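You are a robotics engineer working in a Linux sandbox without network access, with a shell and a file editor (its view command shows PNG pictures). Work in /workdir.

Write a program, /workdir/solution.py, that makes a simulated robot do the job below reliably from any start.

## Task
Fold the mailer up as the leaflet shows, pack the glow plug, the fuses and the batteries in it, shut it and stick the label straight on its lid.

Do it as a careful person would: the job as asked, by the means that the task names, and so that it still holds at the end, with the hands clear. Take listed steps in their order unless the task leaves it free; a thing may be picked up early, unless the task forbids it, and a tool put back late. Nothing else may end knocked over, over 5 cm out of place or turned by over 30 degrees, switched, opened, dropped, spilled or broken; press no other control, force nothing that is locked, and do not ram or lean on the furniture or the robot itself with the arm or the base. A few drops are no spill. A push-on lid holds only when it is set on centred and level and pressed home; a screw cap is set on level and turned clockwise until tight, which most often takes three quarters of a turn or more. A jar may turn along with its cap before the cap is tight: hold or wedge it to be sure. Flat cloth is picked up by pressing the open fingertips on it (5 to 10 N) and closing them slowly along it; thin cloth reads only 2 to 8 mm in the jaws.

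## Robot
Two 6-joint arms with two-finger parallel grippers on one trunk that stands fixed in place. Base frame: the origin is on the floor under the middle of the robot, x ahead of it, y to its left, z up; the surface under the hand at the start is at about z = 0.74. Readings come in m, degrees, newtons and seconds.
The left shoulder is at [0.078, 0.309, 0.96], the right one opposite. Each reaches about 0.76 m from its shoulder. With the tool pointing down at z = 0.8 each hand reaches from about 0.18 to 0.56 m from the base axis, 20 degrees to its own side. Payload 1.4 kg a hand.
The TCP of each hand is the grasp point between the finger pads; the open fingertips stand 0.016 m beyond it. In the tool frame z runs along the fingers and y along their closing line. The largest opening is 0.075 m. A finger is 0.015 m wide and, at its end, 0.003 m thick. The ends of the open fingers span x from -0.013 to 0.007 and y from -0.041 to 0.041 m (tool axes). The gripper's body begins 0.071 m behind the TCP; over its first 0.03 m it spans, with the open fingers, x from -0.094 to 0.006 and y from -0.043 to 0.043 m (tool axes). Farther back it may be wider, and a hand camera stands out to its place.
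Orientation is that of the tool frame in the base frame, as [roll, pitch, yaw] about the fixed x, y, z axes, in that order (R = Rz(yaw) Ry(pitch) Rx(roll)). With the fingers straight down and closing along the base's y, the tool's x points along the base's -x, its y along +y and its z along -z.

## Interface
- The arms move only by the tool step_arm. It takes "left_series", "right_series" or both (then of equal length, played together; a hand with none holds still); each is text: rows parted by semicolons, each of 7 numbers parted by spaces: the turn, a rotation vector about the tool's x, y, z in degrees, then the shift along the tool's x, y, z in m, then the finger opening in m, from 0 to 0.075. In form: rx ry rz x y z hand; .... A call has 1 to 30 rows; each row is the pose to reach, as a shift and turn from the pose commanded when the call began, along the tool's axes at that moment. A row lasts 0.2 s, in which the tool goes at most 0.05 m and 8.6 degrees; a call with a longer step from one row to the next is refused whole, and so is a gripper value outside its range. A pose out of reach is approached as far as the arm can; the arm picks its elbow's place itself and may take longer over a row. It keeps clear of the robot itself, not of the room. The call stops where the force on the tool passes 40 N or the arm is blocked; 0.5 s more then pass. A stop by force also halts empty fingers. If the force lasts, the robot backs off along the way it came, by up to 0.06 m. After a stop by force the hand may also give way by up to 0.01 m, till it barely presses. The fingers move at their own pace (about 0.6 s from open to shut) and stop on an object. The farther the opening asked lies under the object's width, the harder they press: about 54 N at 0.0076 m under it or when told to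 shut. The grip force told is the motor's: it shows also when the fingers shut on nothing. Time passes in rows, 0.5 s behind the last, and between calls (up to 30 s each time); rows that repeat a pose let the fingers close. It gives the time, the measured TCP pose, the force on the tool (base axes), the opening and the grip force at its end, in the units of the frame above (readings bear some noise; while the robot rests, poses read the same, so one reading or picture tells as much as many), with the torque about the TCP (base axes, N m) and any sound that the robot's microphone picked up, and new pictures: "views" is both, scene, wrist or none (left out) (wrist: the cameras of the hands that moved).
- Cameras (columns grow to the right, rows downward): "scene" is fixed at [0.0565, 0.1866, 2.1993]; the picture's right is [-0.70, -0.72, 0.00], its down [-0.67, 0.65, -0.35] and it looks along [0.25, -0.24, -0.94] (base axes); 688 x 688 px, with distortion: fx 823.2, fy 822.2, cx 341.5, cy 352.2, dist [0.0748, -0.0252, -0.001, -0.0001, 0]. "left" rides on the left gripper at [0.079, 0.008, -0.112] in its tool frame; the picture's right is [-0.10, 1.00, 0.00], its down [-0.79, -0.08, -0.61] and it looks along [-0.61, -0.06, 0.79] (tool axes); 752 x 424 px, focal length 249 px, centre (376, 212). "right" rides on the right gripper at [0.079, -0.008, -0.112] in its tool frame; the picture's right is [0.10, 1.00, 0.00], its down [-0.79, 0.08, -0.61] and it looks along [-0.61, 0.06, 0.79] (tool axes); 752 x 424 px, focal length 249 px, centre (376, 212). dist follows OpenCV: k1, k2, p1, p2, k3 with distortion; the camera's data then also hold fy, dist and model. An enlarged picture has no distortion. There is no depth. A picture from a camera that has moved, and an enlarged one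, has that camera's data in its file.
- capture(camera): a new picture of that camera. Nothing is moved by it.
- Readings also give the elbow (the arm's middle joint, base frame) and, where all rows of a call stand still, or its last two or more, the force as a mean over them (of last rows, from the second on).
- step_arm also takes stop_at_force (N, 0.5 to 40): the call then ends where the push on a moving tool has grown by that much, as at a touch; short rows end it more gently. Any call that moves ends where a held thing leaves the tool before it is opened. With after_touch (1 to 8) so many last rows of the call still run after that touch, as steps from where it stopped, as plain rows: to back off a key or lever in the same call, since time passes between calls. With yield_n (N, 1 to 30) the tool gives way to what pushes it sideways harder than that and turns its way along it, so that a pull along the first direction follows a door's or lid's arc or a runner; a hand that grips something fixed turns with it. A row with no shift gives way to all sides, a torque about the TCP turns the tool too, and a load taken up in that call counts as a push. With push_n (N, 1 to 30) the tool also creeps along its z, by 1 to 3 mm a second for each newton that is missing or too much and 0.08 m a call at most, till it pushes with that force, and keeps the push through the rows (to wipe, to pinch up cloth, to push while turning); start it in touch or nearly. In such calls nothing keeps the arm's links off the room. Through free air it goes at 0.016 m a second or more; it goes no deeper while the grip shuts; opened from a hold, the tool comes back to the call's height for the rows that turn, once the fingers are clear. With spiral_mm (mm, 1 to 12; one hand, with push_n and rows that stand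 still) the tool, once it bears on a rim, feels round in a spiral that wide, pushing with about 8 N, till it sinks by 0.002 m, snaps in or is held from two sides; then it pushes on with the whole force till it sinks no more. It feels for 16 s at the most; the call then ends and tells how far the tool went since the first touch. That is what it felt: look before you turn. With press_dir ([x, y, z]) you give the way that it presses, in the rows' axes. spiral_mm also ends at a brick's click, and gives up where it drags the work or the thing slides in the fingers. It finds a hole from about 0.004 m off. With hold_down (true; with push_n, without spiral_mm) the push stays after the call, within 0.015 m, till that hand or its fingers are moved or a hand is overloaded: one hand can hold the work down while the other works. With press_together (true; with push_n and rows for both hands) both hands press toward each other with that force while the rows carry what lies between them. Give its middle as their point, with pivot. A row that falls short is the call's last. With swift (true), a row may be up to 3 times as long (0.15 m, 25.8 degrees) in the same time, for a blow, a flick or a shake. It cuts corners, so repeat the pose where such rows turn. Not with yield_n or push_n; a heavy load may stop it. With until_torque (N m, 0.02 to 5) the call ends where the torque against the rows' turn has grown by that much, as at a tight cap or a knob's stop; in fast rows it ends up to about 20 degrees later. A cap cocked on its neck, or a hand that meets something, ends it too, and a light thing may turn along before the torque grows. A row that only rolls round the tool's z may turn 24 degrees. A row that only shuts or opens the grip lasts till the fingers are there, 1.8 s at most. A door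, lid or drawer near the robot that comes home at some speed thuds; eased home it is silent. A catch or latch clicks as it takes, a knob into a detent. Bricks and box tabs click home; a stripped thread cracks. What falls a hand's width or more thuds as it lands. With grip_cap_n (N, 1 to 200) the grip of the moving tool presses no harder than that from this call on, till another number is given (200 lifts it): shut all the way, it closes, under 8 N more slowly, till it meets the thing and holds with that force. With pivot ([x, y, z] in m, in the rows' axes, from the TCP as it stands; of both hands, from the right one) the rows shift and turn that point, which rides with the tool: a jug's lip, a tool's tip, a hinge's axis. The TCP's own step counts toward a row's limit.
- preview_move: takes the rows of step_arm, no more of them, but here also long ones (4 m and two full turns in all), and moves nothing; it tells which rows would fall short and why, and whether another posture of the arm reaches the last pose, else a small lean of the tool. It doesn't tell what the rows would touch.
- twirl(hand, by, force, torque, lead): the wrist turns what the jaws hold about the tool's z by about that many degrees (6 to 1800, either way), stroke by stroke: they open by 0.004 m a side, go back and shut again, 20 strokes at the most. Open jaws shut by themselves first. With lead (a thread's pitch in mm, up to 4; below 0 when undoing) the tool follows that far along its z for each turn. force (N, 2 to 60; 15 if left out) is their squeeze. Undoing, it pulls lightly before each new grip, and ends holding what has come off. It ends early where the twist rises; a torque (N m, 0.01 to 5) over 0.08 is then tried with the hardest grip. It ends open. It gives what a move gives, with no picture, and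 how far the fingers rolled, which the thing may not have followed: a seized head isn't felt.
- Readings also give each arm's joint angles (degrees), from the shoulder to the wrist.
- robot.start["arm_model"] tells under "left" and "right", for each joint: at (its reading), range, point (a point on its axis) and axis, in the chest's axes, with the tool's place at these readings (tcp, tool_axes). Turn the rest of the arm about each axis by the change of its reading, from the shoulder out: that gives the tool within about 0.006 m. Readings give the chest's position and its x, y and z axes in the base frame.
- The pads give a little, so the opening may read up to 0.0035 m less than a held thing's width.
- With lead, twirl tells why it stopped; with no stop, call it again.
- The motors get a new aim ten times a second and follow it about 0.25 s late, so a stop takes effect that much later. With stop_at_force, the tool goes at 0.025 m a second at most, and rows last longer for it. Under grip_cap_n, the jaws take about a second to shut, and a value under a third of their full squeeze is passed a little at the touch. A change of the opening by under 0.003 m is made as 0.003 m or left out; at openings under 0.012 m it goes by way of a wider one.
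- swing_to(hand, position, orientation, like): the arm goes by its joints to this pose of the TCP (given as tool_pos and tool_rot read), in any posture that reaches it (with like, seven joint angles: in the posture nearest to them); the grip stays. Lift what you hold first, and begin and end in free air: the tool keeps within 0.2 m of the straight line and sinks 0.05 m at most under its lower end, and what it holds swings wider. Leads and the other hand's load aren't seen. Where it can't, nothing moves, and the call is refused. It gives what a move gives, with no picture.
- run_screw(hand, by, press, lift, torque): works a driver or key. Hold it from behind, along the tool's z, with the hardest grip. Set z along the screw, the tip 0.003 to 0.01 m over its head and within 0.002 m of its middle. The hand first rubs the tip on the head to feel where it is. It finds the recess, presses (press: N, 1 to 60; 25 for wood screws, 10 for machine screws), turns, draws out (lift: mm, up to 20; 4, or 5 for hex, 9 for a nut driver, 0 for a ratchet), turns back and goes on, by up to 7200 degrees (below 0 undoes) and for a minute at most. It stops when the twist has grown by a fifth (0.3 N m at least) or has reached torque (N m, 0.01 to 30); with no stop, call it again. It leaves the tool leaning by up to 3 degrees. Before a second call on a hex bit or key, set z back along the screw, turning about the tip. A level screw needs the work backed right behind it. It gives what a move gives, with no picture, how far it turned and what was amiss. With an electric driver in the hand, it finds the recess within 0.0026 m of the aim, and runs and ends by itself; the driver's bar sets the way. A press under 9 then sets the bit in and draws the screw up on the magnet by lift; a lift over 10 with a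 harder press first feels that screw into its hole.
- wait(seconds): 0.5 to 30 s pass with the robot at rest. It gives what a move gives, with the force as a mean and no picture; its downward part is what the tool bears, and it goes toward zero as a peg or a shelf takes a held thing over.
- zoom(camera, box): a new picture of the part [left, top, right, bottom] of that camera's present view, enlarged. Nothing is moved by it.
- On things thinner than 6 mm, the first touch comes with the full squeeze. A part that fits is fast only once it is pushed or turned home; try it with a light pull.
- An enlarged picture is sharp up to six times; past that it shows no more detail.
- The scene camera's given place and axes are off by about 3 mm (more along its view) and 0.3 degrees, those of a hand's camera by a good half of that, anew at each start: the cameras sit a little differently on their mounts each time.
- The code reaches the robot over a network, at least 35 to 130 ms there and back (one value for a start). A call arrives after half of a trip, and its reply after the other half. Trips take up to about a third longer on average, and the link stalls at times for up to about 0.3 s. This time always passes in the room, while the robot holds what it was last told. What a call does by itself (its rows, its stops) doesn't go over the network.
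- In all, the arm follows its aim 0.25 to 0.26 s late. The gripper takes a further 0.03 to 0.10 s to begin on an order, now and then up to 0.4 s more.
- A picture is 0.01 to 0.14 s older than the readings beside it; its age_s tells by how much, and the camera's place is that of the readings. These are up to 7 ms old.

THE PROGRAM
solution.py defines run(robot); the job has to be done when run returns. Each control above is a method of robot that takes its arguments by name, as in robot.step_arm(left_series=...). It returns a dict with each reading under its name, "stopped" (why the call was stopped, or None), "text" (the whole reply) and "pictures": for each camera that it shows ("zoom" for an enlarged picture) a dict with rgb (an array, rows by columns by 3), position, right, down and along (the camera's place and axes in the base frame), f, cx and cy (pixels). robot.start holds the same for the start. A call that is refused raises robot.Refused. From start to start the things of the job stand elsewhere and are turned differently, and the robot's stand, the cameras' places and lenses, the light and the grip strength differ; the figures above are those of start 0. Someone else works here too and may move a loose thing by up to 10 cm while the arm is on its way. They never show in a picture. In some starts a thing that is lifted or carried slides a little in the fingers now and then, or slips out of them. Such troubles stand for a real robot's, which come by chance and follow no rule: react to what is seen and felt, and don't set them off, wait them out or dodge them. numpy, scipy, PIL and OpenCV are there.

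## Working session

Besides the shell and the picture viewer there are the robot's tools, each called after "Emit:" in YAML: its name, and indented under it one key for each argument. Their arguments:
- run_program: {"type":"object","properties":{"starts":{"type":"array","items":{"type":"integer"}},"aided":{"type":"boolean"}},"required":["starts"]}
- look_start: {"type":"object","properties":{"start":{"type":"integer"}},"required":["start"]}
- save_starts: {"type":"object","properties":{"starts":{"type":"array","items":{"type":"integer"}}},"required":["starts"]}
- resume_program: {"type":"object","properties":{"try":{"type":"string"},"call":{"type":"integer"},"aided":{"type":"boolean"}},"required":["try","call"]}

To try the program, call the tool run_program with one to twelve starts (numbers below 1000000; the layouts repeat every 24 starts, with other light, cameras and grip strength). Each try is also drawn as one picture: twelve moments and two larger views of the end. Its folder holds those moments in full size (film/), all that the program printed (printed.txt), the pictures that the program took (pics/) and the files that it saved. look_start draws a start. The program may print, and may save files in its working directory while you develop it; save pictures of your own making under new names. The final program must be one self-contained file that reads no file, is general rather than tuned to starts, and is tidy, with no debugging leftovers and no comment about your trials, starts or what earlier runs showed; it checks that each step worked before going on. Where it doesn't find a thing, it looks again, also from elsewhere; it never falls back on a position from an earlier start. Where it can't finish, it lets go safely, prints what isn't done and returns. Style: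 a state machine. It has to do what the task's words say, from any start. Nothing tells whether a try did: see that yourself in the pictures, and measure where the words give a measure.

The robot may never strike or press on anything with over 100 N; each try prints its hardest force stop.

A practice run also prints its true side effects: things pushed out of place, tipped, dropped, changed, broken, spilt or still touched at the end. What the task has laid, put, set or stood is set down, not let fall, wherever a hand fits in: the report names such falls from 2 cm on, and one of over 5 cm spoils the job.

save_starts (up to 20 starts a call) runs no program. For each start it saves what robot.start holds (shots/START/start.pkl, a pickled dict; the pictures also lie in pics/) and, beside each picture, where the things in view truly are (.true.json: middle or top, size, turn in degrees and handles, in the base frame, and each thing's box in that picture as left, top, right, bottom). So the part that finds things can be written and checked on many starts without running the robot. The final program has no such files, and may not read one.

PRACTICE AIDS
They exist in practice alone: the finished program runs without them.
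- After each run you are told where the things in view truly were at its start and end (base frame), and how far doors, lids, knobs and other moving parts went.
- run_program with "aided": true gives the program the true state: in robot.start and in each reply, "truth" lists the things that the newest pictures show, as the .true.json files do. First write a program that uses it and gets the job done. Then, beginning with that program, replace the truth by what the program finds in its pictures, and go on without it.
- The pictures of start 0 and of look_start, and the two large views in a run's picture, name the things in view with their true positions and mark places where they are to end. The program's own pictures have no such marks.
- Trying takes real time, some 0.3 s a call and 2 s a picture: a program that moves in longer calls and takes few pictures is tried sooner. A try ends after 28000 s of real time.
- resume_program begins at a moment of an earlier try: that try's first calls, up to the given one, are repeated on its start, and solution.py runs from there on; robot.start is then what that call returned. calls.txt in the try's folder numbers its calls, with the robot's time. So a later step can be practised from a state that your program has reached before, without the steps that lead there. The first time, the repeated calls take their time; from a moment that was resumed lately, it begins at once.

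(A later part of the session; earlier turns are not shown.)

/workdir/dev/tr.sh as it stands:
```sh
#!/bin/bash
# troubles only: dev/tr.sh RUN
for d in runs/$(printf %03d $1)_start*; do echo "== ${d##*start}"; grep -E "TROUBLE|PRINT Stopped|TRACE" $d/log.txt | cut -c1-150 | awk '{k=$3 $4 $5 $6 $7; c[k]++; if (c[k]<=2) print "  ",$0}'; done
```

Emit:
run_program:
  starts: [136,137,138,139,141,142,143,144,145,146]
  aided: true

```text
start 136: the program ran to its end; ended at 1142 s after 788 calls; force stops 0; side effects: none; picture: runs/129_start136/film.png
truly, at the start (base frame, m): mailer middle [0.468, 0.114, 0.741], turned 32.0 degrees; glow plug middle [0.573, 0.411, 0.749], turned -18.0 degrees; mailer inside top [0.465, 0.118, 0.743], turned 32.0 degrees; fuses middle [0.434, 0.454, 0.748], turned 2.0 degrees; batteries middle [0.527, 0.52, 0.748], turned 24.0 degrees; label middle [0.459, -0.262, 0.815], turned -77.0 degrees; mailer left inner wall middle [0.31, 0.014, 0.741], turned to 0.0 degrees (shut 90.0, open 0.0); mailer left wall top middle [0.337, 0.031, 0.741], turned to 0.0 degrees (shut 90.0, open 0.0); mailer left outer wall middle [0.364, 0.049, 0.741], turned to -0.0 degrees (shut 90.0, open 0.0); mailer left front ear middle [0.416, -0.018, 0.741], turned to -0.0 degrees (shut 90.0, open 0.0); mailer left back ear middle [0.326, 0.124, 0.741], turned to 0.0 degrees (shut 90.0, open 0.0); mailer left lid wing middle [0.289, 0.203, 0.741], turned to 0.0 degrees (shut 90.0, open 0.0); mailer front wall middle [0.513, 0.043, 0.741], turned to 0.0 degrees (shut 90.0, open 0.0); mailer back wall middle [0.422, 0.187, 0.741], turned to -0.0 degrees (shut 90.0, open 0.0); mailer lid middle [0.377, 0.257, 0.741], turned to -0.0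 degrees (shut 90.0, open 0.0); mailer tuck flap middle [0.334, 0.325, 0.741], turned to -0.0 degrees (shut 90.0, open 0.0)
truly, at the end (base frame, m): mailer middle [0.412, -0.022, 0.741], turned -93.0 degrees; label middle [0.416, -0.024, 0.799], turned -92.0 degrees; mailer right wall top middle [0.406, -0.112, 0.8], turned to 80.9 degrees (shut 90.0, open 0.0); label feeder middle [0.498, -0.253, 0.777], turned -77.0 degrees; mailer left wall top middle [0.417, 0.068, 0.799], turned to 92.8 degrees (shut 90.0, open 0.0); mailer left front ear middle [0.385, 0.07, 0.769], turned to 89.5 degrees (shut 90.0, open 0.0); mailer right front ear middle [0.374, -0.11, 0.769], turned to 89.5 degrees (shut 90.0, open 0.0); mailer right outer wall middle [0.406, -0.115, 0.771], turned to 89.6 degrees (shut 90.0, open 0.0); mailer left outer wall middle [0.417, 0.071, 0.771], turned to 89.5 degrees (shut 90.0, open 0.0); mailer right inner wall middle [0.406, -0.108, 0.772], turned to 98.3 degrees (shut 90.0, open 0.0); mailer left inner wall middle [0.417, 0.064, 0.771], turned to 86.5 degrees (shut 90.0, open 0.0); mailer right lid wing middle [0.408, -0.101, 0.776], turned to 98.9 degrees (shut 90.0, open 0.0); mailer left lid wing middle [0.417, 0.056, 0.776], turned to 99.5 degrees (shut 90.0, open 0.0); mailer front wall middle [0.355, -0.019, 0.77], turned to 89.4 degrees (shut 90.0, open 0.0); mailer tuck flap middle [0.358, -0.019, 0.769], turned to 88.0 degrees (shut 90.0, open 0.0); mailer lid middle [0.412, -0.022, 0.797], turned to 91.5 degrees (shut 90.0, open 0.0)
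truly, parts that move: mailer left inner wall turns from 90 (shut) to 0 (open) degrees: 0 at the start, -1.5 to 105 on the way, 86.5 at the end; mailer left wall top turns from 90 (shut) to 0 (open) degrees: 0 at the start, -0.1 to 99.1 on the way, 92.8 at the end; mailer left outer wall turns from 90 (shut) to 0 (open) degrees: -0 at the start, -0 to 90.5 on the way, 89.5 at the end; mailer left front ear turns from 90 (shut) to 0 (open) degrees: -0 at the start, -6.1 to 172 on the way, 89.5 at the end; mailer left back ear turns from 90 (shut) to 0 (open) degrees: 0 at the start, 0 to 147.4 on the way, 89.5 at the end; mailer left lid wing turns from 90 (shut) to 0 (open) degrees: 0 at the start, 0 to 172 on the way, 99.5 at the end; mailer front wall turns from 90 (shut) to 0 (open) degrees: 0 at the start, 0 to 137.8 on the way, 89.4 at the end; mailer back wall turns from 90 (shut) to 0 (open) degrees: -0 at the start, -0 to 133.5 on the way, 90.9 at the end

start 137: the program ran to its end; ended at 1235 s after 865 calls; force stops 0; side effects: none; picture: runs/129_start137/film.png
truly, at the start (base frame, m): mailer middle [0.44, 0.1, 0.741], turned 34.0 degrees; glow plug middle [0.41, 0.392, 0.749], turned -175.0 degrees; mailer inside top [0.438, 0.104, 0.743], turned 34.0 degrees; fuses middle [0.553, 0.447, 0.748], turned -180.0 degrees; batteries middle [0.413, 0.481, 0.748], turned 6.0 degrees; label middle [0.59, -0.283, 0.815], turned -59.0 degrees; mailer left inner wall middle [0.285, -0.004, 0.741], turned to 0.0 degrees (shut 90.0, open 0.0); mailer left wall top middle [0.312, 0.014, 0.741], turned to 0.0 degrees (shut 90.0, open 0.0); mailer left outer wall middle [0.338, 0.032, 0.741], turned to -0.0 degrees (shut 90.0, open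 0.0); mailer left back ear middle [0.298, 0.106, 0.741], turned to 0.0 degrees (shut 90.0, open 0.0); mailer left front ear middle [0.392, -0.034, 0.741], turned to -0.0 degrees (shut 90.0, open 0.0); mailer left lid wing middle [0.259, 0.184, 0.741], turned to 0.0 degrees (shut 90.0, open 0.0); mailer back wall middle [0.392, 0.171, 0.741], turned to -0.0 degrees (shut 90.0, open 0.0); mailer front wall middle [0.488, 0.03, 0.741], turned to 0.0 degrees (shut 90.0, open 0.0); mailer lid middle [0.345, 0.241, 0.741], turned to -0.0 degrees (shut 90.0, open 0.0); mailer tuck flap middle [0.3, 0.307, 0.741], turned to -0.0 degrees (shut 90.0, open 0.0)
truly, at the end (base frame, m): label middle [0.421, -0.091, 0.799], turned -93.0 degrees; mailer right wall top middle [0.414, -0.183, 0.8], turned to 81.5 degrees (shut 90.0, open 0.0); mailer left wall top middle [0.426, -0.003, 0.799], turned to 93.9 degrees (shut 90.0, open 0.0); mailer right front ear middle [0.382, -0.181, 0.769], turned to 89.5 degrees (shut 90.0, open 0.0); mailer right outer wall middle [0.413, -0.186, 0.771], turned to 89.6 degrees (shut 90.0, open 0.0); mailer right inner wall middle [0.414, -0.179, 0.772], turned to 97.7 degrees (shut 90.0, open 0.0); mailer left outer wall middle [0.426, 0.0, 0.771], turned to 89.5 degrees (shut 90.0, open 0.0); mailer right lid wing middle [0.415, -0.171, 0.776], turned to 99.7 degrees (shut 90.0, open 0.0); mailer left inner wall middle [0.426, -0.007, 0.771], turned to 85.3 degrees (shut 90.0, open 0.0); mailer left lid wing middle [0.426, -0.015, 0.776], turned to 100.2 degrees (shut 90.0, open 0.0); mailer front wall middle [0.363, -0.089, 0.77], turned to 89.4 degrees (shut 90.0, open 0.0); mailer tuck flap middle [0.366, -0.089, 0.769], turned to 88.0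 degrees (shut 90.0, open 0.0); mailer lid middle [0.42, -0.093, 0.797], turned to 91.5 degrees (shut 90.0, open 0.0); mailer back wall middle [0.476, -0.097, 0.771], turned to 90.9 degrees (shut 90.0, open 0.0); label feeder middle [0.625, -0.262, 0.777], turned -59.0 degrees
truly, parts that move: mailer left inner wall turns from 90 (shut) to 0 (open) degrees: 0 at the start, -1 to 108 on the way, 85.3 at the end; mailer left wall top turns from 90 (shut) to 0 (open) degrees: 0 at the start, 0 to 99.4 on the way, 93.9 at the end; mailer left outer wall turns from 90 (shut) to 0 (open) degrees: -0 at the start, -0 to 90.5 on the way, 89.5 at the end; mailer left back ear turns from 90 (shut) to 0 (open) degrees: 0 at the start, 0 to 143 on the way, 89.5 at the end; mailer left front ear turns from 90 (shut) to 0 (open) degrees: -0 at the start, -3.3 to 166.6 on the way, 89.5 at the end; mailer left lid wing turns from 90 (shut) to 0 (open) degrees: 0 at the start, 0 to 172 on the way, 100.2 at the end; mailer back wall turns from 90 (shut) to 0 (open) degrees: -0 at the start, -0.3 to 134.1 on the way, 90.9 at the end; mailer front wall turns from 90 (shut) to 0 (open) degrees: 0 at the start, 0 to 136.2 on the way, 89.4 at the end

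start 138: the program ran to its end; ended at 1485 s after 1043 calls; force stops 0; side effects: none; picture: runs/129_start138/film.png
truly, at the start (base frame, m): mailer middle [0.488, 0.048, 0.741], turned 88.0 degrees; glow plug middle [0.277, 0.226, 0.749], turned -159.0 degrees; mailer inside top [0.484, 0.048, 0.743], turned 88.0 degrees; fuses middle [0.302, 0.39, 0.748], turned -84.0 degrees; batteries middle [0.366, 0.423, 0.748], turned -70.0 degrees; label middle [0.478, -0.397, 0.815], turned -104.0 degrees; mailer left lid wing middle [0.313, -0.048, 0.741], turned to 0.0 degrees (shut 90.0, open 0.0); mailer right lid wing middle [0.322, 0.158, 0.741], turned to 0.0 degrees (shut 90.0, open 0.0); mailer left back ear middle [0.399, -0.063, 0.741], turned to 0.0 degrees (shut 90.0, open 0.0); mailer lid middle [0.318, 0.055, 0.741], turned to -0.0 degrees (shut 90.0, open 0.0); mailer tuck flap middle [0.238, 0.058, 0.741], turned to -0.0 degrees (shut 90.0, open 0.0); mailer right back ear middle [0.408, 0.166, 0.741], turned to 0.0 degrees (shut 90.0, open 0.0); mailer back wall middle [0.402, 0.051, 0.741], turned to -0.0 degrees (shut 90.0, open 0.0); mailer right inner wall middle [0.496, 0.234, 0.741], turned to 0.0 degrees (shut 90.0, open 0.0); mailer right wall top middle [0.494, 0.202, 0.741], turned to 0.0 degrees (shut 90.0, open 0.0); mailer right outer wall middle [0.493, 0.17, 0.741], turned to -0.0 degrees (shut 90.0, open 0.0)
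truly, at the end (base frame, m): mailer middle [0.427, -0.005, 0.741], turned -93.0 degrees; label middle [0.433, -0.004, 0.799], turned -92.0 degrees; mailer right wall top middle [0.423, -0.095, 0.8], turned to 80.3 degrees (shut 90.0, open 0.0); mailer left wall top middle [0.432, 0.085, 0.799], turned to 92.6 degrees (shut 90.0, open 0.0); label feeder middle [0.517, -0.407, 0.777], turned -104.0 degrees; mailer left front ear middle [0.4, 0.087, 0.769], turned to 89.5 degrees (shut 90.0, open 0.0); mailer right front ear middle [0.391, -0.093, 0.769], turned to 89.5 degrees (shut 90.0, open 0.0); mailer right outer wall middle [0.423, -0.098, 0.771], turned to 89.6 degrees (shut 90.0, open 0.0); mailer left outer wall middle [0.432, 0.089, 0.771], turned to 89.5 degrees (shut 90.0, open 0.0); mailer right inner wall middle [0.423, -0.091, 0.772], turned to 98.9 degrees (shut 90.0, open 0.0); mailer left inner wall middle [0.431, 0.081, 0.771], turned to 86.7 degrees (shut 90.0, open 0.0); mailer right lid wing middle [0.424, -0.084, 0.776], turned to 98.9 degrees (shut 90.0, open 0.0); mailer left lid wing middle [0.432, 0.073, 0.776], turned to 100.3 degrees (shut 90.0, open 0.0); mailer front wall middle [0.371, -0.002, 0.77], turned to 89.4 degrees (shut 90.0, open 0.0); mailer tuck flap middle [0.374, -0.002, 0.769], turned to 88.0 degrees (shut 90.0, open 0.0); mailer lid middle [0.428, -0.005, 0.797], turned to 91.5 degrees (shut 90.0, open 0.0)
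truly, parts that move: mailer left lid wing turns from 90 (shut) to 0 (open) degrees: 0 at the start, 0 to 172 on the way, 100.3 at the end; mailer right lid wing turns from 90 (shut) to 0 (open) degrees: 0 at the start, 0 to 172 on the way, 98.9 at the end; mailer left back ear turns from 90 (shut) to 0 (open) degrees: 0 at the start, 0 to 147.8 on the way, 89.5 at the end; mailer lid turns from 90 (shut) to 0 (open) degrees: -0 at the start, -9 to 91.5 on the way, 91.5 at the end; mailer tuck flap turns from 90 (shut) to 0 (open) degrees: -0 at the start, -0 to 115.1 on the way, 88 at the end; mailer right back ear turns from 90 (shut) to 0 (open) degrees: 0 at the start, 0 to 145.6 on the way, 89.5 at the end; mailer back wall turns from 90 (shut) to 0 (open) degrees: -0 at the start, -0 to 133.6 on the way, 90.9 at the end; mailer right inner wall turns from 90 (shut) to 0 (open) degrees: 0 at the start, -1 to 109.5 on the way, 98.9 at the end

start 139: the program ran to its end; ended at 1280 s after 925 calls; force stops 0; side effects: none; picture: runs/129_start139/film.png
truly, at the start (base frame, m): mailer middle [0.417, -0.001, 0.741], turned -123.0 degrees; glow plug middle [0.359, 0.457, 0.749], turned -142.0 degrees; mailer inside top [0.42, -0.003, 0.743], turned -123.0 degrees; fuses middle [0.342, 0.332, 0.748], turned 22.0 degrees; batteries middle [0.631, 0.27, 0.748], turned 143.0 degrees; label middle [0.596, -0.271, 0.815], turned -122.0 degrees; mailer right front ear middle [0.284, -0.051, 0.741], turned to -0.0 degrees (shut 90.0, open 0.0); mailer front wall middle [0.345, 0.045, 0.741], turned to 0.0 degrees (shut 90.0, open 0.0); mailer right outer wall middle [0.35, -0.104, 0.741], turned to -0.0 degrees (shut 90.0, open 0.0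); mailer right wall top middle [0.333, -0.131, 0.741], turned to 0.0 degrees (shut 90.0, open 0.0); mailer left front ear middle [0.409, 0.141, 0.741], turned to -0.0 degrees (shut 90.0, open 0.0); mailer right inner wall middle [0.315, -0.158, 0.741], turned to 0.0 degrees (shut 90.0, open 0.0); mailer right back ear middle [0.425, -0.143, 0.741], turned to 0.0 degrees (shut 90.0, open 0.0); mailer left inner wall middle [0.518, 0.156, 0.741], turned to 0.0 degrees (shut 90.0, open 0.0); mailer left wall top middle [0.501, 0.129, 0.741], turned to 0.0 degrees (shut 90.0, open 0.0); mailer left outer wall middle [0.483, 0.102, 0.741], turned to -0.0 degrees (shut 90.0, open 0.0)
truly, at the end (base frame, m): label middle [0.415, -0.018, 0.799], turned -90.0 degrees; mailer right wall top middle [0.41, -0.114, 0.8], turned to 80.9 degrees (shut 90.0, open 0.0); mailer left wall top middle [0.412, 0.066, 0.799], turned to 92.9 degrees (shut 90.0, open 0.0); mailer right front ear middle [0.378, -0.114, 0.769], turned to 89.5 degrees (shut 90.0, open 0.0); mailer left front ear middle [0.38, 0.066, 0.769], turned to 89.5 degrees (shut 90.0, open 0.0); mailer right outer wall middle [0.41, -0.118, 0.771], turned to 89.6 degrees (shut 90.0, open 0.0); mailer left outer wall middle [0.412, 0.069, 0.771], turned to 89.5 degrees (shut 90.0, open 0.0); mailer right inner wall middle [0.41, -0.11, 0.772], turned to 98.3 degrees (shut 90.0, open 0.0); mailer left inner wall middle [0.412, 0.062, 0.771], turned to 86.4 degrees (shut 90.0, open 0.0); mailer right lid wing middle [0.41, -0.101, 0.776], turned to 102.7 degrees (shut 90.0, open 0.0); mailer left lid wing middle [0.412, 0.054, 0.776], turned to 100.0 degrees (shut 90.0, open 0.0); mailer front wall middle [0.354, -0.023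, 0.77], turned to 89.4 degrees (shut 90.0, open 0.0); mailer tuck flap middle [0.357, -0.023, 0.769], turned to 88.0 degrees (shut 90.0, open 0.0); mailer lid middle [0.411, -0.024, 0.797], turned to 91.5 degrees (shut 90.0, open 0.0); label feeder middle [0.631, -0.293, 0.777], turned -122.0 degrees; mailer back wall middle [0.467, -0.025, 0.771], turned to 90.9 degrees (shut 90.0, open 0.0)
truly, parts that move: mailer right front ear turns from 90 (shut) to 0 (open) degrees: -0 at the start, -5.1 to 158.8 on the way, 89.5 at the end; mailer front wall turns from 90 (shut) to 0 (open) degrees: 0 at the start, 0 to 137.2 on the way, 89.4 at the end; mailer right outer wall turns from 90 (shut) to 0 (open) degrees: -0 at the start, -0 to 90.5 on the way, 89.6 at the end; mailer right wall top turns from 90 (shut) to 0 (open) degrees: 0 at the start, 0 to 99.4 on the way, 80.9 at the end; mailer left front ear turns from 90 (shut) to 0 (open) degrees: -0 at the start, -5.1 to 168.9 on the way, 89.5 at the end; mailer right inner wall turns from 90 (shut) to 0 (open) degrees: 0 at the start, -0.7 to 110 on the way, 98.3 at the end; mailer right back ear turns from 90 (shut) to 0 (open) degrees: 0 at the start, -0.1 to 141.7 on the way, 89.5 at the end; mailer left inner wall turns from 90 (shut) to 0 (open) degrees: 0 at the start, -0.6 to 103.7 on the way, 86.4 at the end

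start 141: the program ran to its end; ended at 1203 s after 857 calls; force stops 0; side effects: none; picture: runs/129_start141/film.png
truly, at the start (base frame, m): mailer middle [0.479, 0.113, 0.741], turned 30.0 degrees; glow plug middle [0.571, 0.367, 0.749], turned -19.0 degrees; mailer inside top [0.477, 0.117, 0.743], turned 30.0 degrees; fuses middle [0.349, 0.496, 0.748], turned 96.0 degrees; batteries middle [0.561, 0.467, 0.748], turned -168.0 degrees; label middle [0.654, -0.166, 0.815], turned -102.0 degrees; mailer left inner wall middle [0.318, 0.019, 0.741], turned to 0.0 degrees (shut 90.0, open 0.0); mailer left wall top middle [0.345, 0.035, 0.741], turned to -0.0 degrees (shut 90.0, open 0.0); mailer left outer wall middle [0.373, 0.052, 0.741], turned to -0.0 degrees (shut 90.0, open 0.0); mailer left back ear middle [0.337, 0.128, 0.741], turned to 0.0 degrees (shut 90.0, open 0.0); mailer tuck flap middle [0.353, 0.329, 0.741], turned to -0.0 degrees (shut 90.0, open 0.0); mailer left front ear middle [0.422, -0.017, 0.741], turned to -0.0 degrees (shut 90.0, open 0.0); mailer left lid wing middle [0.304, 0.208, 0.741], turned to 0.0 degrees (shut 90.0, open 0.0); mailer lid middle [0.393, 0.26, 0.741], turned to -0.0 degrees (shut 90.0, open 0.0); mailer back wall middle [0.436, 0.187, 0.741], turned to -0.0 degrees (shut 90.0, open 0.0); mailer right lid wing middle [0.482, 0.313, 0.741], turned to 0.0 degrees (shut 90.0, open 0.0)
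truly, at the end (base frame, m): mailer middle [0.406, -0.017, 0.741], turned -88.0 degrees; label middle [0.411, -0.018, 0.799], turned -87.0 degrees; mailer left wall top middle [0.403, 0.073, 0.8], turned to 82.4 degrees (shut 90.0, open 0.0); mailer right wall top middle [0.409, -0.107, 0.8], turned to 80.0 degrees (shut 90.0, open 0.0); mailer right front ear middle [0.377, -0.108, 0.769], turned to 89.5 degrees (shut 90.0, open 0.0); mailer left front ear middle [0.372, 0.072, 0.769], turned to 89.5 degrees (shut 90.0, open 0.0); mailer left outer wall middle [0.403, 0.077, 0.771], turned to 89.6 degrees (shut 90.0, open 0.0); mailer right outer wall middle [0.409, -0.11, 0.771], turned to 89.6 degrees (shut 90.0, open 0.0); mailer left inner wall middle [0.404, 0.069, 0.772], turned to 96.8 degrees (shut 90.0, open 0.0); mailer right inner wall middle [0.409, -0.103, 0.772], turned to 99.1 degrees (shut 90.0, open 0.0); mailer left lid wing middle [0.404, 0.062, 0.776], turned to 99.2 degrees (shut 90.0, open 0.0); mailer right lid wing middle [0.41, -0.096, 0.776], turned to 98.8 degrees (shut 90.0, open 0.0); mailer front wall middle [0.35, -0.019, 0.77], turned to 89.4 degrees (shut 90.0, open 0.0); mailer tuck flap middle [0.353, -0.019, 0.769], turned to 88.0 degrees (shut 90.0, open 0.0); mailer lid middle [0.407, -0.017, 0.797], turned to 91.5 degrees (shut 90.0, open 0.0); mailer back wall middle [0.462, -0.015, 0.771], turned to 90.9 degrees (shut 90.0, open 0.0)
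truly, parts that move: mailer left inner wall turns from 90 (shut) to 0 (open) degrees: 0 at the start, -1.6 to 107.3 on the way, 96.8 at the end; mailer left wall top turns from 90 (shut) to 0 (open) degrees: -0 at the start, -0 to 99.2 on the way, 82.4 at the end; mailer left outer wall turns from 90 (shut) to 0 (open) degrees: -0 at the start, -0 to 90.5 on the way, 89.6 at the end; mailer left back ear turns from 90 (shut) to 0 (open) degrees: 0 at the start, 0 to 146.8 on the way, 89.5 at the end; mailer tuck flap turns from 90 (shut) to 0 (open) degrees: -0 at the start, -0 to 112.6 on the way, 88 at the end; mailer left front ear turns from 90 (shut) to 0 (open) degrees: -0 at the start, -13.7 to 172 on the way, 89.5 at the end; mailer left lid wing turns from 90 (shut) to 0 (open) degrees: 0 at the start, 0 to 172 on the way, 99.2 at the end; mailer lid turns from 90 (shut) to 0 (open) degrees: -0 at the start, -9.7 to 91.5 on the way, 91.5 at the end

start 142: the program ran to its end; ended at 1365 s after 959 calls; force stops 0; side effects: none; picture: runs/129_start142/film.png
truly, at the start (base frame, m): mailer middle [0.377, -0.014, 0.741], turned -98.0 degrees; glow plug middle [0.358, 0.307, 0.749], turned 74.0 degrees; mailer inside top [0.381, -0.014, 0.743], turned -98.0 degrees; fuses middle [0.653, 0.159, 0.748], turned 16.0 degrees; batteries middle [0.53, 0.198, 0.748], turned 45.0 degrees; label middle [0.433, -0.455, 0.815], turned -56.0 degrees; mailer right front ear middle [0.277, -0.115, 0.741], turned to -0.0 degrees (shut 90.0, open 0.0); mailer right outer wall middle [0.359, -0.135, 0.741], turned to -0.0 degrees (shut 90.0, open 0.0); mailer right wall top middle [0.354, -0.167, 0.741], turned to 0.0 degrees (shut 90.0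, open 0.0); mailer right inner wall middle [0.349, -0.198, 0.741], turned to 0.0 degrees (shut 90.0, open 0.0); mailer front wall middle [0.292, -0.001, 0.741], turned to 0.0 degrees (shut 90.0, open 0.0); mailer right back ear middle [0.443, -0.14, 0.741], turned to 0.0 degrees (shut 90.0, open 0.0); mailer back wall middle [0.462, -0.026, 0.741], turned to -0.0 degrees (shut 90.0, open 0.0); mailer right lid wing middle [0.53, -0.141, 0.741], turned to 0.0 degrees (shut 90.0, open 0.0); mailer left front ear middle [0.31, 0.112, 0.741], turned to -0.0 degrees (shut 90.0, open 0.0); mailer left outer wall middle [0.395, 0.107, 0.741], turned to -0.0 degrees (shut 90.0, open 0.0)
truly, at the end (base frame, m): mailer middle [0.427, -0.12, 0.741], turned -86.0 degrees; label middle [0.435, -0.119, 0.799], turned -87.0 degrees; label feeder middle [0.467, -0.432, 0.777], turned -56.0 degrees; mailer left wall top middle [0.421, -0.03, 0.8], turned to 82.0 degrees (shut 90.0, open 0.0); mailer right wall top middle [0.433, -0.21, 0.8], turned to 80.1 degrees (shut 90.0, open 0.0); mailer left front ear middle [0.389, -0.032, 0.769], turned to 89.5 degrees (shut 90.0, open 0.0); mailer right front ear middle [0.401, -0.212, 0.769], turned to 89.5 degrees (shut 90.0, open 0.0); mailer left outer wall middle [0.421, -0.027, 0.771], turned to 89.6 degrees (shut 90.0, open 0.0); mailer right outer wall middle [0.433, -0.213, 0.771], turned to 89.6 degrees (shut 90.0, open 0.0); mailer left inner wall middle [0.421, -0.034, 0.772], turned to 97.3 degrees (shut 90.0, open 0.0); mailer right inner wall middle [0.433, -0.206, 0.772], turned to 99.1 degrees (shut 90.0, open 0.0); mailer left lid wing middle [0.422, -0.042, 0.776], turned to 98.9 degrees (shut 90.0, open 0.0); mailer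 right lid wing middle [0.433, -0.199, 0.776], turned to 96.8 degrees (shut 90.0, open 0.0); mailer front wall middle [0.37, -0.124, 0.77], turned to 89.4 degrees (shut 90.0, open 0.0); mailer tuck flap middle [0.373, -0.124, 0.769], turned to 88.0 degrees (shut 90.0, open 0.0); mailer lid middle [0.428, -0.12, 0.797], turned to 91.5 degrees (shut 90.0, open 0.0)
truly, parts that move: mailer right front ear turns from 90 (shut) to 0 (open) degrees: -0 at the start, -1.8 to 150.6 on the way, 89.5 at the end; mailer right outer wall turns from 90 (shut) to 0 (open) degrees: -0 at the start, -0 to 90.4 on the way, 89.6 at the end; mailer right wall top turns from 90 (shut) to 0 (open) degrees: 0 at the start, -0.1 to 99 on the way, 80.1 at the end; mailer right inner wall turns from 90 (shut) to 0 (open) degrees: 0 at the start, -0.9 to 107.7 on the way, 99.1 at the end; mailer front wall turns from 90 (shut) to 0 (open) degrees: 0 at the start, 0 to 135.3 on the way, 89.4 at the end; mailer right back ear turns from 90 (shut) to 0 (open) degrees: 0 at the start, 0 to 137.8 on the way, 89.5 at the end; mailer back wall turns from 90 (shut) to 0 (open) degrees: -0 at the start, -0 to 133.9 on the way, 91 at the end; mailer right lid wing turns from 90 (shut) to 0 (open) degrees: 0 at the start, 0 to 169.5 on the way, 96.8 at the end

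start 143: the program ran to its end; ended at 1252 s after 879 calls; force stops 0; side effects: none; picture: runs/129_start143/film.png
truly, at the start (base frame, m): mailer middle [0.461, -0.016, 0.741], turned -80.0 degrees; glow plug middle [0.603, 0.339, 0.749], turned 98.0 degrees; mailer inside top [0.465, -0.015, 0.743], turned -80.0 degrees; fuses middle [0.688, 0.2, 0.748], turned -101.0 degrees; batteries middle [0.609, 0.213, 0.748], turned -153.0 degrees; label middle [0.613, -0.315, 0.815], turned -99.0 degrees; mailer right front ear middle [0.397, -0.143, 0.741], turned to -0.0 degrees (shut 90.0, open 0.0); mailer front wall middle [0.377, -0.03, 0.741], turned to 0.0 degrees (shut 90.0, open 0.0); mailer left inner wall middle [0.43, 0.168, 0.741], turned to 0.0 degrees (shut 90.0, open 0.0); mailer right outer wall middle [0.481, -0.137, 0.741], turned to -0.0 degrees (shut 90.0, open 0.0); mailer left wall top middle [0.435, 0.137, 0.741], turned to 0.0 degrees (shut 90.0, open 0.0); mailer left front ear middle [0.359, 0.083, 0.741], turned to -0.0 degrees (shut 90.0, open 0.0); mailer right wall top middle [0.487, -0.169, 0.741], turned to 0.0 degrees (shut 90.0, open 0.0); mailer left outer wall middle [0.441, 0.105, 0.741], turned to -0.0 degrees (shut 90.0, open 0.0); mailer right inner wall middle [0.492, -0.2, 0.741], turned to 0.0 degrees (shut 90.0, open 0.0); mailer right back ear middle [0.563, -0.115, 0.741], turned to 0.0 degrees (shut 90.0, open 0.0)
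truly, at the end (base frame, m): mailer middle [0.413, -0.005, 0.741], turned -88.0 degrees; label middle [0.42, -0.007, 0.799], turned -88.0 degrees; mailer right wall top middle [0.417, -0.095, 0.8], turned to 79.9 degrees (shut 90.0, open 0.0); mailer right front ear middle [0.385, -0.096, 0.769], turned to 89.5 degrees (shut 90.0, open 0.0); mailer left wall top middle [0.41, 0.085, 0.8], turned to 85.4 degrees (shut 90.0, open 0.0); mailer right outer wall middle [0.417, -0.098, 0.771], turned to 89.6 degrees (shut 90.0, open 0.0); mailer right inner wall middle [0.417, -0.091, 0.772], turned to 99.3 degrees (shut 90.0, open 0.0); mailer left outer wall middle [0.41, 0.089, 0.771], turned to 89.5 degrees (shut 90.0, open 0.0); mailer right lid wing middle [0.417, -0.083, 0.776], turned to 99.0 degrees (shut 90.0, open 0.0); mailer left inner wall middle [0.41, 0.081, 0.772], turned to 93.9 degrees (shut 90.0, open 0.0); mailer left lid wing middle [0.411, 0.074, 0.776], turned to 99.1 degrees (shut 90.0, open 0.0); mailer front wall middle [0.357, -0.007, 0.77], turned to 89.4 degrees (shut 90.0, open 0.0); mailer tuck flap middle [0.36, -0.007, 0.769], turned to 88.0 degrees (shut 90.0, open 0.0); mailer lid middle [0.414, -0.005, 0.797], turned to 91.5 degrees (shut 90.0, open 0.0); label feeder middle [0.653, -0.321, 0.777], turned -99.0 degrees; mailer back wall middle [0.469, -0.003, 0.771], turned to 90.9 degrees (shut 90.0, open 0.0)
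truly, parts that move: mailer right front ear turns from 90 (shut) to 0 (open) degrees: -0 at the start, -6.2 to 145.7 on the way, 89.5 at the end; mailer front wall turns from 90 (shut) to 0 (open) degrees: 0 at the start, 0 to 137.8 on the way, 89.4 at the end; mailer left inner wall turns from 90 (shut) to 0 (open) degrees: 0 at the start, -1.1 to 110 on the way, 93.9 at the end; mailer right outer wall turns from 90 (shut) to 0 (open) degrees: -0 at the start, -0 to 90.4 on the way, 89.6 at the end; mailer left wall top turns from 90 (shut) to 0 (open) degrees: 0 at the start, 0 to 99.1 on the way, 85.4 at the end; mailer left front ear turns from 90 (shut) to 0 (open) degrees: -0 at the start, -6.2 to 172 on the way, 89.5 at the end; mailer right wall top turns from 90 (shut) to 0 (open) degrees: 0 at the start, 0 to 99.5 on the way, 79.9 at the end; mailer left outer wall turns from 90 (shut) to 0 (open) degrees: -0 at the start, -0 to 90.5 on the way, 89.5 at the end

start 144: the program ran to its end; ended at 1556 s after 1018 calls; force stops 1, the hardest at 40 N; side effects: none; picture: runs/129_start144/film.png
truly, at the start (base frame, m): mailer middle [0.489, -0.136, 0.741], turned -125.0 degrees; glow plug middle [0.439, 0.194, 0.749], turned -45.0 degrees; mailer inside top [0.493, -0.139, 0.743], turned -125.0 degrees; fuses middle [0.422, 0.079, 0.748], turned 117.0 degrees; batteries middle [0.548, 0.236, 0.748], turned -57.0 degrees; label middle [0.449, -0.469, 0.815], turned -60.0 degrees; label feeder middle [0.484, -0.448, 0.777], turned -60.0 degrees; mailer right inner wall middle [0.382, -0.289, 0.741], turned to 0.0 degrees (shut 90.0, open 0.0); mailer right wall top middle [0.401, -0.263, 0.741], turned to 0.0 degrees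 (shut 90.0, open 0.0); mailer right outer wall middle [0.419, -0.237, 0.741], turned to -0.0 degrees (shut 90.0, open 0.0); mailer right front ear middle [0.355, -0.182, 0.741], turned to -0.0 degrees (shut 90.0, open 0.0); mailer right back ear middle [0.493, -0.279, 0.741], turned to 0.0 degrees (shut 90.0, open 0.0); mailer right lid wing middle [0.57, -0.319, 0.741], turned to 0.0 degrees (shut 90.0, open 0.0)
truly, at the end (base frame, m): mailer middle [0.431, -0.142, 0.741], turned -93.0 degrees; label middle [0.437, -0.141, 0.799], turned -94.0 degrees; label feeder middle [0.484, -0.448, 0.777], turned -60.0 degrees; mailer right wall top middle [0.426, -0.232, 0.8], turned to 80.8 degrees (shut 90.0, open 0.0); mailer left wall top middle [0.436, -0.052, 0.799], turned to 92.8 degrees (shut 90.0, open 0.0); mailer right front ear middle [0.394, -0.23, 0.769], turned to 89.5 degrees (shut 90.0, open 0.0); mailer left front ear middle [0.405, -0.05, 0.769], turned to 89.5 degrees (shut 90.0, open 0.0); mailer right outer wall middle [0.426, -0.235, 0.771], turned to 89.6 degrees (shut 90.0, open 0.0); mailer left outer wall middle [0.437, -0.048, 0.771], turned to 89.5 degrees (shut 90.0, open 0.0); mailer right inner wall middle [0.426, -0.228, 0.772], turned to 98.4 degrees (shut 90.0, open 0.0); mailer left inner wall middle [0.436, -0.055, 0.771], turned to 86.5 degrees (shut 90.0, open 0.0); mailer right lid wing middle [0.428, -0.22, 0.776], turned to 99.0 degrees (shut 90.0, open 0.0); mailer left lid wing middle [0.436, -0.064, 0.776], turned to 100.4 degrees (shut 90.0, open 0.0); mailer front wall middle [0.375, -0.139, 0.77], turned to 89.4 degrees (shut 90.0, open 0.0); mailer tuck flap middle [0.378, -0.139, 0.769], turned to 88.0 degrees (shut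 90.0, open 0.0); mailer lid middle [0.432, -0.142, 0.797], turned to 91.5 degrees (shut 90.0, open 0.0)
truly, parts that move: mailer right inner wall turns from 90 (shut) to 0 (open) degrees: 0 at the start, 0 to 106.9 on the way, 98.4 at the end; mailer right wall top turns from 90 (shut) to 0 (open) degrees: 0 at the start, 0 to 99.3 on the way, 80.8 at the end; mailer right outer wall turns from 90 (shut) to 0 (open) degrees: -0 at the start, -0.3 to 90.5 on the way, 89.6 at the end; mailer right front ear turns from 90 (shut) to 0 (open) degrees: -0 at the start, -14.5 to 144.3 on the way, 89.5 at the end; mailer right back ear turns from 90 (shut) to 0 (open) degrees: 0 at the start, 0 to 144.2 on the way, 89.5 at the end; mailer right lid wing turns from 90 (shut) to 0 (open) degrees: 0 at the start, 0 to 172 on the way, 99 at the end; mailer front wall turns from 90 (shut) to 0 (open) degrees: 0 at the start, 0 to 141.8 on the way, 89.4 at the end; mailer back wall turns from 90 (shut) to 0 (open) degrees: -0 at the start, -0.1 to 132.6 on the way, 90.9 at the end

start 145: the program ran to its end; ended at 1366 s after 960 calls; force stops 0; side effects: none; picture: runs/129_start145/film.png
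truly, at the start (base frame, m): mailer middle [0.558, 0.131, 0.741], turned 53.0 degrees; glow plug middle [0.566, 0.414, 0.749], turned 141.0 degrees; mailer inside top [0.554, 0.133, 0.743], turned 53.0 degrees; fuses middle [0.433, 0.421, 0.748], turned 69.0 degrees; batteries middle [0.298, 0.352, 0.748], turned 57.0 degrees; label middle [0.406, -0.225, 0.815], turned -120.0 degrees; mailer tuck flap middle [0.358, 0.281, 0.741], turned to -0.0 degrees (shut 90.0, open 0.0); mailer right lid wing middle [0.483, 0.316, 0.741], turned to 0.0 degrees (shut 90.0, open 0.0); mailer left lid wing middle [0.359, 0.15, 0.741], turned to 0.0 degrees (shut 90.0, open 0.0); mailer left back ear middle [0.421, 0.089, 0.741], turned to 0.0 degrees (shut 90.0, open 0.0); mailer left inner wall middle [0.446, -0.018, 0.741], turned to 0.0 degrees (shut 90.0, open 0.0); mailer lid middle [0.422, 0.233, 0.741], turned to -0.0 degrees (shut 90.0, open 0.0); mailer left wall top middle [0.465, 0.007, 0.741], turned to 0.0 degrees (shut 90.0, open 0.0); mailer left outer wall middle [0.484, 0.033, 0.741], turned to -0.0 degrees (shut 90.0, open 0.0); mailer right back ear middle [0.559, 0.273, 0.741], turned to 0.0 degrees (shut 90.0, open 0.0); mailer back wall middle [0.489, 0.182, 0.741], turned to -0.0 degrees (shut 90.0, open 0.0)
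truly, at the end (base frame, m): mailer middle [0.43, -0.013, 0.741], turned -89.0 degrees; label middle [0.433, -0.013, 0.799], turned -87.0 degrees; label feeder middle [0.441, -0.245, 0.777], turned -121.0 degrees; mailer left wall top middle [0.428, 0.077, 0.8], turned to 80.0 degrees (shut 90.0, open 0.0); mailer right wall top middle [0.431, -0.104, 0.8], turned to 81.1 degrees (shut 90.0, open 0.0); mailer right front ear middle [0.399, -0.104, 0.769], turned to 89.5 degrees (shut 90.0, open 0.0); mailer left front ear middle [0.396, 0.076, 0.769], turned to 89.5 degrees (shut 90.0, open 0.0); mailer right outer wall middle [0.431, -0.107, 0.771], turned to 89.6 degrees (shut 90.0, open 0.0); mailer left outer wall middle [0.428, 0.08, 0.771], turned to 89.6 degrees (shut 90.0, open 0.0); mailer right inner wall middle [0.431, -0.1, 0.772], turned to 98.1 degrees (shut 90.0, open 0.0); mailer left inner wall middle [0.428, 0.073, 0.772], turned to 99.2 degrees (shut 90.0, open 0.0); mailer right lid wing middle [0.431, -0.092, 0.776], turned to 98.6 degrees (shut 90.0, open 0.0); mailer left lid wing middle [0.429, 0.065, 0.776], turned to 100.3 degrees (shut 90.0, open 0.0); mailer front wall middle [0.373, -0.014, 0.77], turned to 89.4 degrees (shut 90.0, open 0.0); mailer tuck flap middle [0.376, -0.014, 0.769], turned to 88.0 degrees (shut 90.0, open 0.0); mailer lid middle [0.43, -0.013, 0.797], turned to 91.5 degrees (shut 90.0, open 0.0)
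truly, parts that move: mailer tuck flap turns from 90 (shut) to 0 (open) degrees: -0 at the start, -0 to 116 on the way, 88 at the end; mailer right lid wing turns from 90 (shut) to 0 (open) degrees: 0 at the start, 0 to 172 on the way, 98.6 at the end; mailer left lid wing turns from 90 (shut) to 0 (open) degrees: 0 at the start, 0 to 172 on the way, 100.3 at the end; mailer left back ear turns from 90 (shut) to 0 (open) degrees: 0 at the start, -0.3 to 150.7 on the way, 89.5 at the end; mailer left inner wall turns from 90 (shut) to 0 (open) degrees: 0 at the start, -1.2 to 105.8 on the way, 99.2 at the end; mailer lid turns from 90 (shut) to 0 (open) degrees: -0 at the start, -11.7 to 91.5 on the way, 91.5 at the end; mailer left wall top turns from 90 (shut) to 0 (open) degrees: 0 at the start, 0 to 99.3 on the way, 80 at the end; mailer left outer wall turns from 90 (shut) to 0 (open) degrees: -0 at the start, -0 to 90.6 on the way, 89.6 at the end

start 146: the program ran to its end; ended at 1586 s after 1127 calls; force stops 0; side effects: none; picture: runs/129_start146/film.png
truly, at the start (base frame, m): mailer middle [0.394, -0.058, 0.741], turned 161.0 degrees; glow plug middle [0.403, 0.253, 0.749], turned 15.0 degrees; mailer inside top [0.393, -0.062, 0.743], turned 161.0 degrees; fuses middle [0.613, 0.18, 0.748], turned -26.0 degrees; batteries middle [0.492, 0.097, 0.748], turned 112.0 degrees; label middle [0.308, -0.466, 0.815], turned -89.0 degrees; mailer back wall middle [0.366, -0.139, 0.741], turned to -0.0 degrees (shut 90.0, open 0.0); mailer right back ear middle [0.258, -0.1, 0.741], turned to 0.0 degrees (shut 90.0, open 0.0); mailer right lid wing middle [0.24, -0.185, 0.741], turned to 0.0 degrees (shut 90.0, open 0.0);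 mailer lid middle [0.338, -0.218, 0.741], turned to -0.0 degrees (shut 90.0, open 0.0); mailer right outer wall middle [0.278, -0.018, 0.741], turned to -0.0 degrees (shut 90.0, open 0.0); mailer right front ear middle [0.314, 0.059, 0.741], turned to -0.0 degrees (shut 90.0, open 0.0); mailer right wall top middle [0.248, -0.007, 0.741], turned to 0.0 degrees (shut 90.0, open 0.0); mailer tuck flap middle [0.311, -0.294, 0.741], turned to -0.0 degrees (shut 90.0, open 0.0); mailer right inner wall middle [0.218, 0.004, 0.741], turned to 0.0 degrees (shut 90.0, open 0.0); mailer left back ear middle [0.474, -0.176, 0.741], turned to 0.0 degrees (shut 90.0, open 0.0)
truly, at the end (base frame, m): mailer middle [0.427, -0.129, 0.741], turned -92.0 degrees; label middle [0.431, -0.127, 0.799], turned -93.0 degrees; label feeder middle [0.349, -0.466, 0.777], turned -89.0 degrees; mailer right wall top middle [0.424, -0.219, 0.8], turned to 80.9 degrees (shut 90.0, open 0.0); mailer right front ear middle [0.392, -0.218, 0.769], turned to 89.5 degrees (shut 90.0, open 0.0); mailer right outer wall middle [0.424, -0.222, 0.771], turned to 89.6 degrees (shut 90.0, open 0.0); mailer right inner wall middle [0.424, -0.215, 0.772], turned to 98.3 degrees (shut 90.0, open 0.0); mailer left wall top middle [0.429, -0.039, 0.8], turned to 89.0 degrees (shut 90.0, open 0.0); mailer right lid wing middle [0.425, -0.207, 0.776], turned to 99.4 degrees (shut 90.0, open 0.0); mailer left front ear middle [0.398, -0.038, 0.769], turned to 89.5 degrees (shut 90.0, open 0.0); mailer left outer wall middle [0.43, -0.035, 0.771], turned to 89.5 degrees (shut 90.0, open 0.0); mailer left inner wall middle [0.429, -0.042, 0.771], turned to 90.3 degrees (shut 90.0, open 0.0); mailer left lid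 wing middle [0.43, -0.05, 0.776], turned to 99.2 degrees (shut 90.0, open 0.0); mailer front wall middle [0.37, -0.127, 0.77], turned to 89.4 degrees (shut 90.0, open 0.0); mailer tuck flap middle [0.373, -0.127, 0.769], turned to 88.0 degrees (shut 90.0, open 0.0); mailer lid middle [0.427, -0.129, 0.797], turned to 91.5 degrees (shut 90.0, open 0.0)
truly, parts that move: mailer back wall turns from 90 (shut) to 0 (open) degrees: -0 at the start, -0 to 133.3 on the way, 91 at the end; mailer right back ear turns from 90 (shut) to 0 (open) degrees: 0 at the start, 0 to 144.6 on the way, 89.5 at the end; mailer right lid wing turns from 90 (shut) to 0 (open) degrees: 0 at the start, -0.1 to 172 on the way, 99.4 at the end; mailer lid turns from 90 (shut) to 0 (open) degrees: -0 at the start, -12.2 to 91.5 on the way, 91.5 at the end; mailer right outer wall turns from 90 (shut) to 0 (open) degrees: -0 at the start, -0 to 90.5 on the way, 89.6 at the end; mailer right front ear turns from 90 (shut) to 0 (open) degrees: -0 at the start, -3 to 140.7 on the way, 89.5 at the end; mailer right wall top turns from 90 (shut) to 0 (open) degrees: 0 at the start, -0.1 to 99.5 on the way, 80.9 at the end; mailer tuck flap turns from 90 (shut) to 0 (open) degrees: -0 at the start, -0 to 116 on the way, 88 at the end
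```

```bash
cd /workdir; dev/tr.sh 129 | tr '\n' ' ' | cut -c1-900; echo; for d in runs/129_start*; do echo "${d##*start} $(grep ' inside ' $d/log.txt | tail -1 | sed 's/np\.//g' | cut -c1-50) | $(grep -c 'seat_tabs' $d/log.txt) seat | $(grep -c -- '-- roll_sides' $d/log.txt) rolls | $(grep -c -- '-- shut_lid' $d/log.txt) shut | $(grep -c -- '-- fold_wings' $d/log.txt) wings | $(grep -c -- '-- peel_label' $d/log.txt) peel | $(awk '/-- fold_flap/{s=1} s&&/ hold l/{print $4,$5,$6; exit}' $d/log.txt) | $(cat $d/printed.txt | head -2)"; done
```

```text
== 136 == 137 == 138 == 139    653.1 TROUBLE roll_sides Trouble('the fingers did not get behind the left inner')  == 141 == 142 == 143 == 144    429.9 TROUBLE raise_walls Trouble('stopped in row 10 (right hand): the force on the tool passed its limit at 40 N (the readings are from after the sto == 145 == 146 

136 864.2 inside [True_, True_, True_] (array([  0.3,  | 0 seat | 6 rolls | 1 shut | 2 wings | 1 peel | [-88.7 -15.4 63.5] | 
137 931.0 inside [True_, True_, True_] (array([  0.9,  | 0 seat | 7 rolls | 1 shut | 2 wings | 1 peel | [-87.1 -18.7 61. | 
138 1198.6 inside [True_, True_, True_] (array([ -0.5, | 0 seat | 6 rolls | 1 shut | 2 wings | 1 peel | [-86.5 -21.1 63.7] | 
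139 967.1 inside [True_, True_, True_] (array([  9.4,  | 0 seat | 7 rolls | 1 shut | 3 wings | 1 peel | [-86.5 -17.5 61.1] | 
141 931.7 inside [True_, True_, True_] (array([  1.9,  | 0 seat | 6 rolls | 1 shut | 2 wings | 1 peel | [-92.7 -15.5 62. | 
142 1077.8 inside [True_, True_, True_] (array([  5. , | 0 seat | 7 rolls | 1 shut | 2 wings | 1 peel | [-92.2 -14.5 64.2] | 
143 993.1 inside [True_, True_, True_] (array([  2.7,  | 1 seat | 6 rolls | 1 shut | 2 wings | 1 peel | [-88.9 -16.2 64.1] | 
144 1248.0 inside [True_, True_, True_] (array([ -0.7, | 0 seat | 6 rolls | 1 shut | 2 wings | 1 peel | [-88.9 -16.2 63.2] | 
145 1090.5 inside [True_, True_, True_] (array([ -1.4, | 0 seat | 6 rolls | 1 shut | 2 wings | 1 peel | [-88.5 -14.8 64.6] | 
146 1219.7 inside [True_, True_, True_] (array([ -3.9, | 0 seat | 6 rolls | 1 shut | 2 wings | 3 peel | [-87. -15.1 65.8] | 
```

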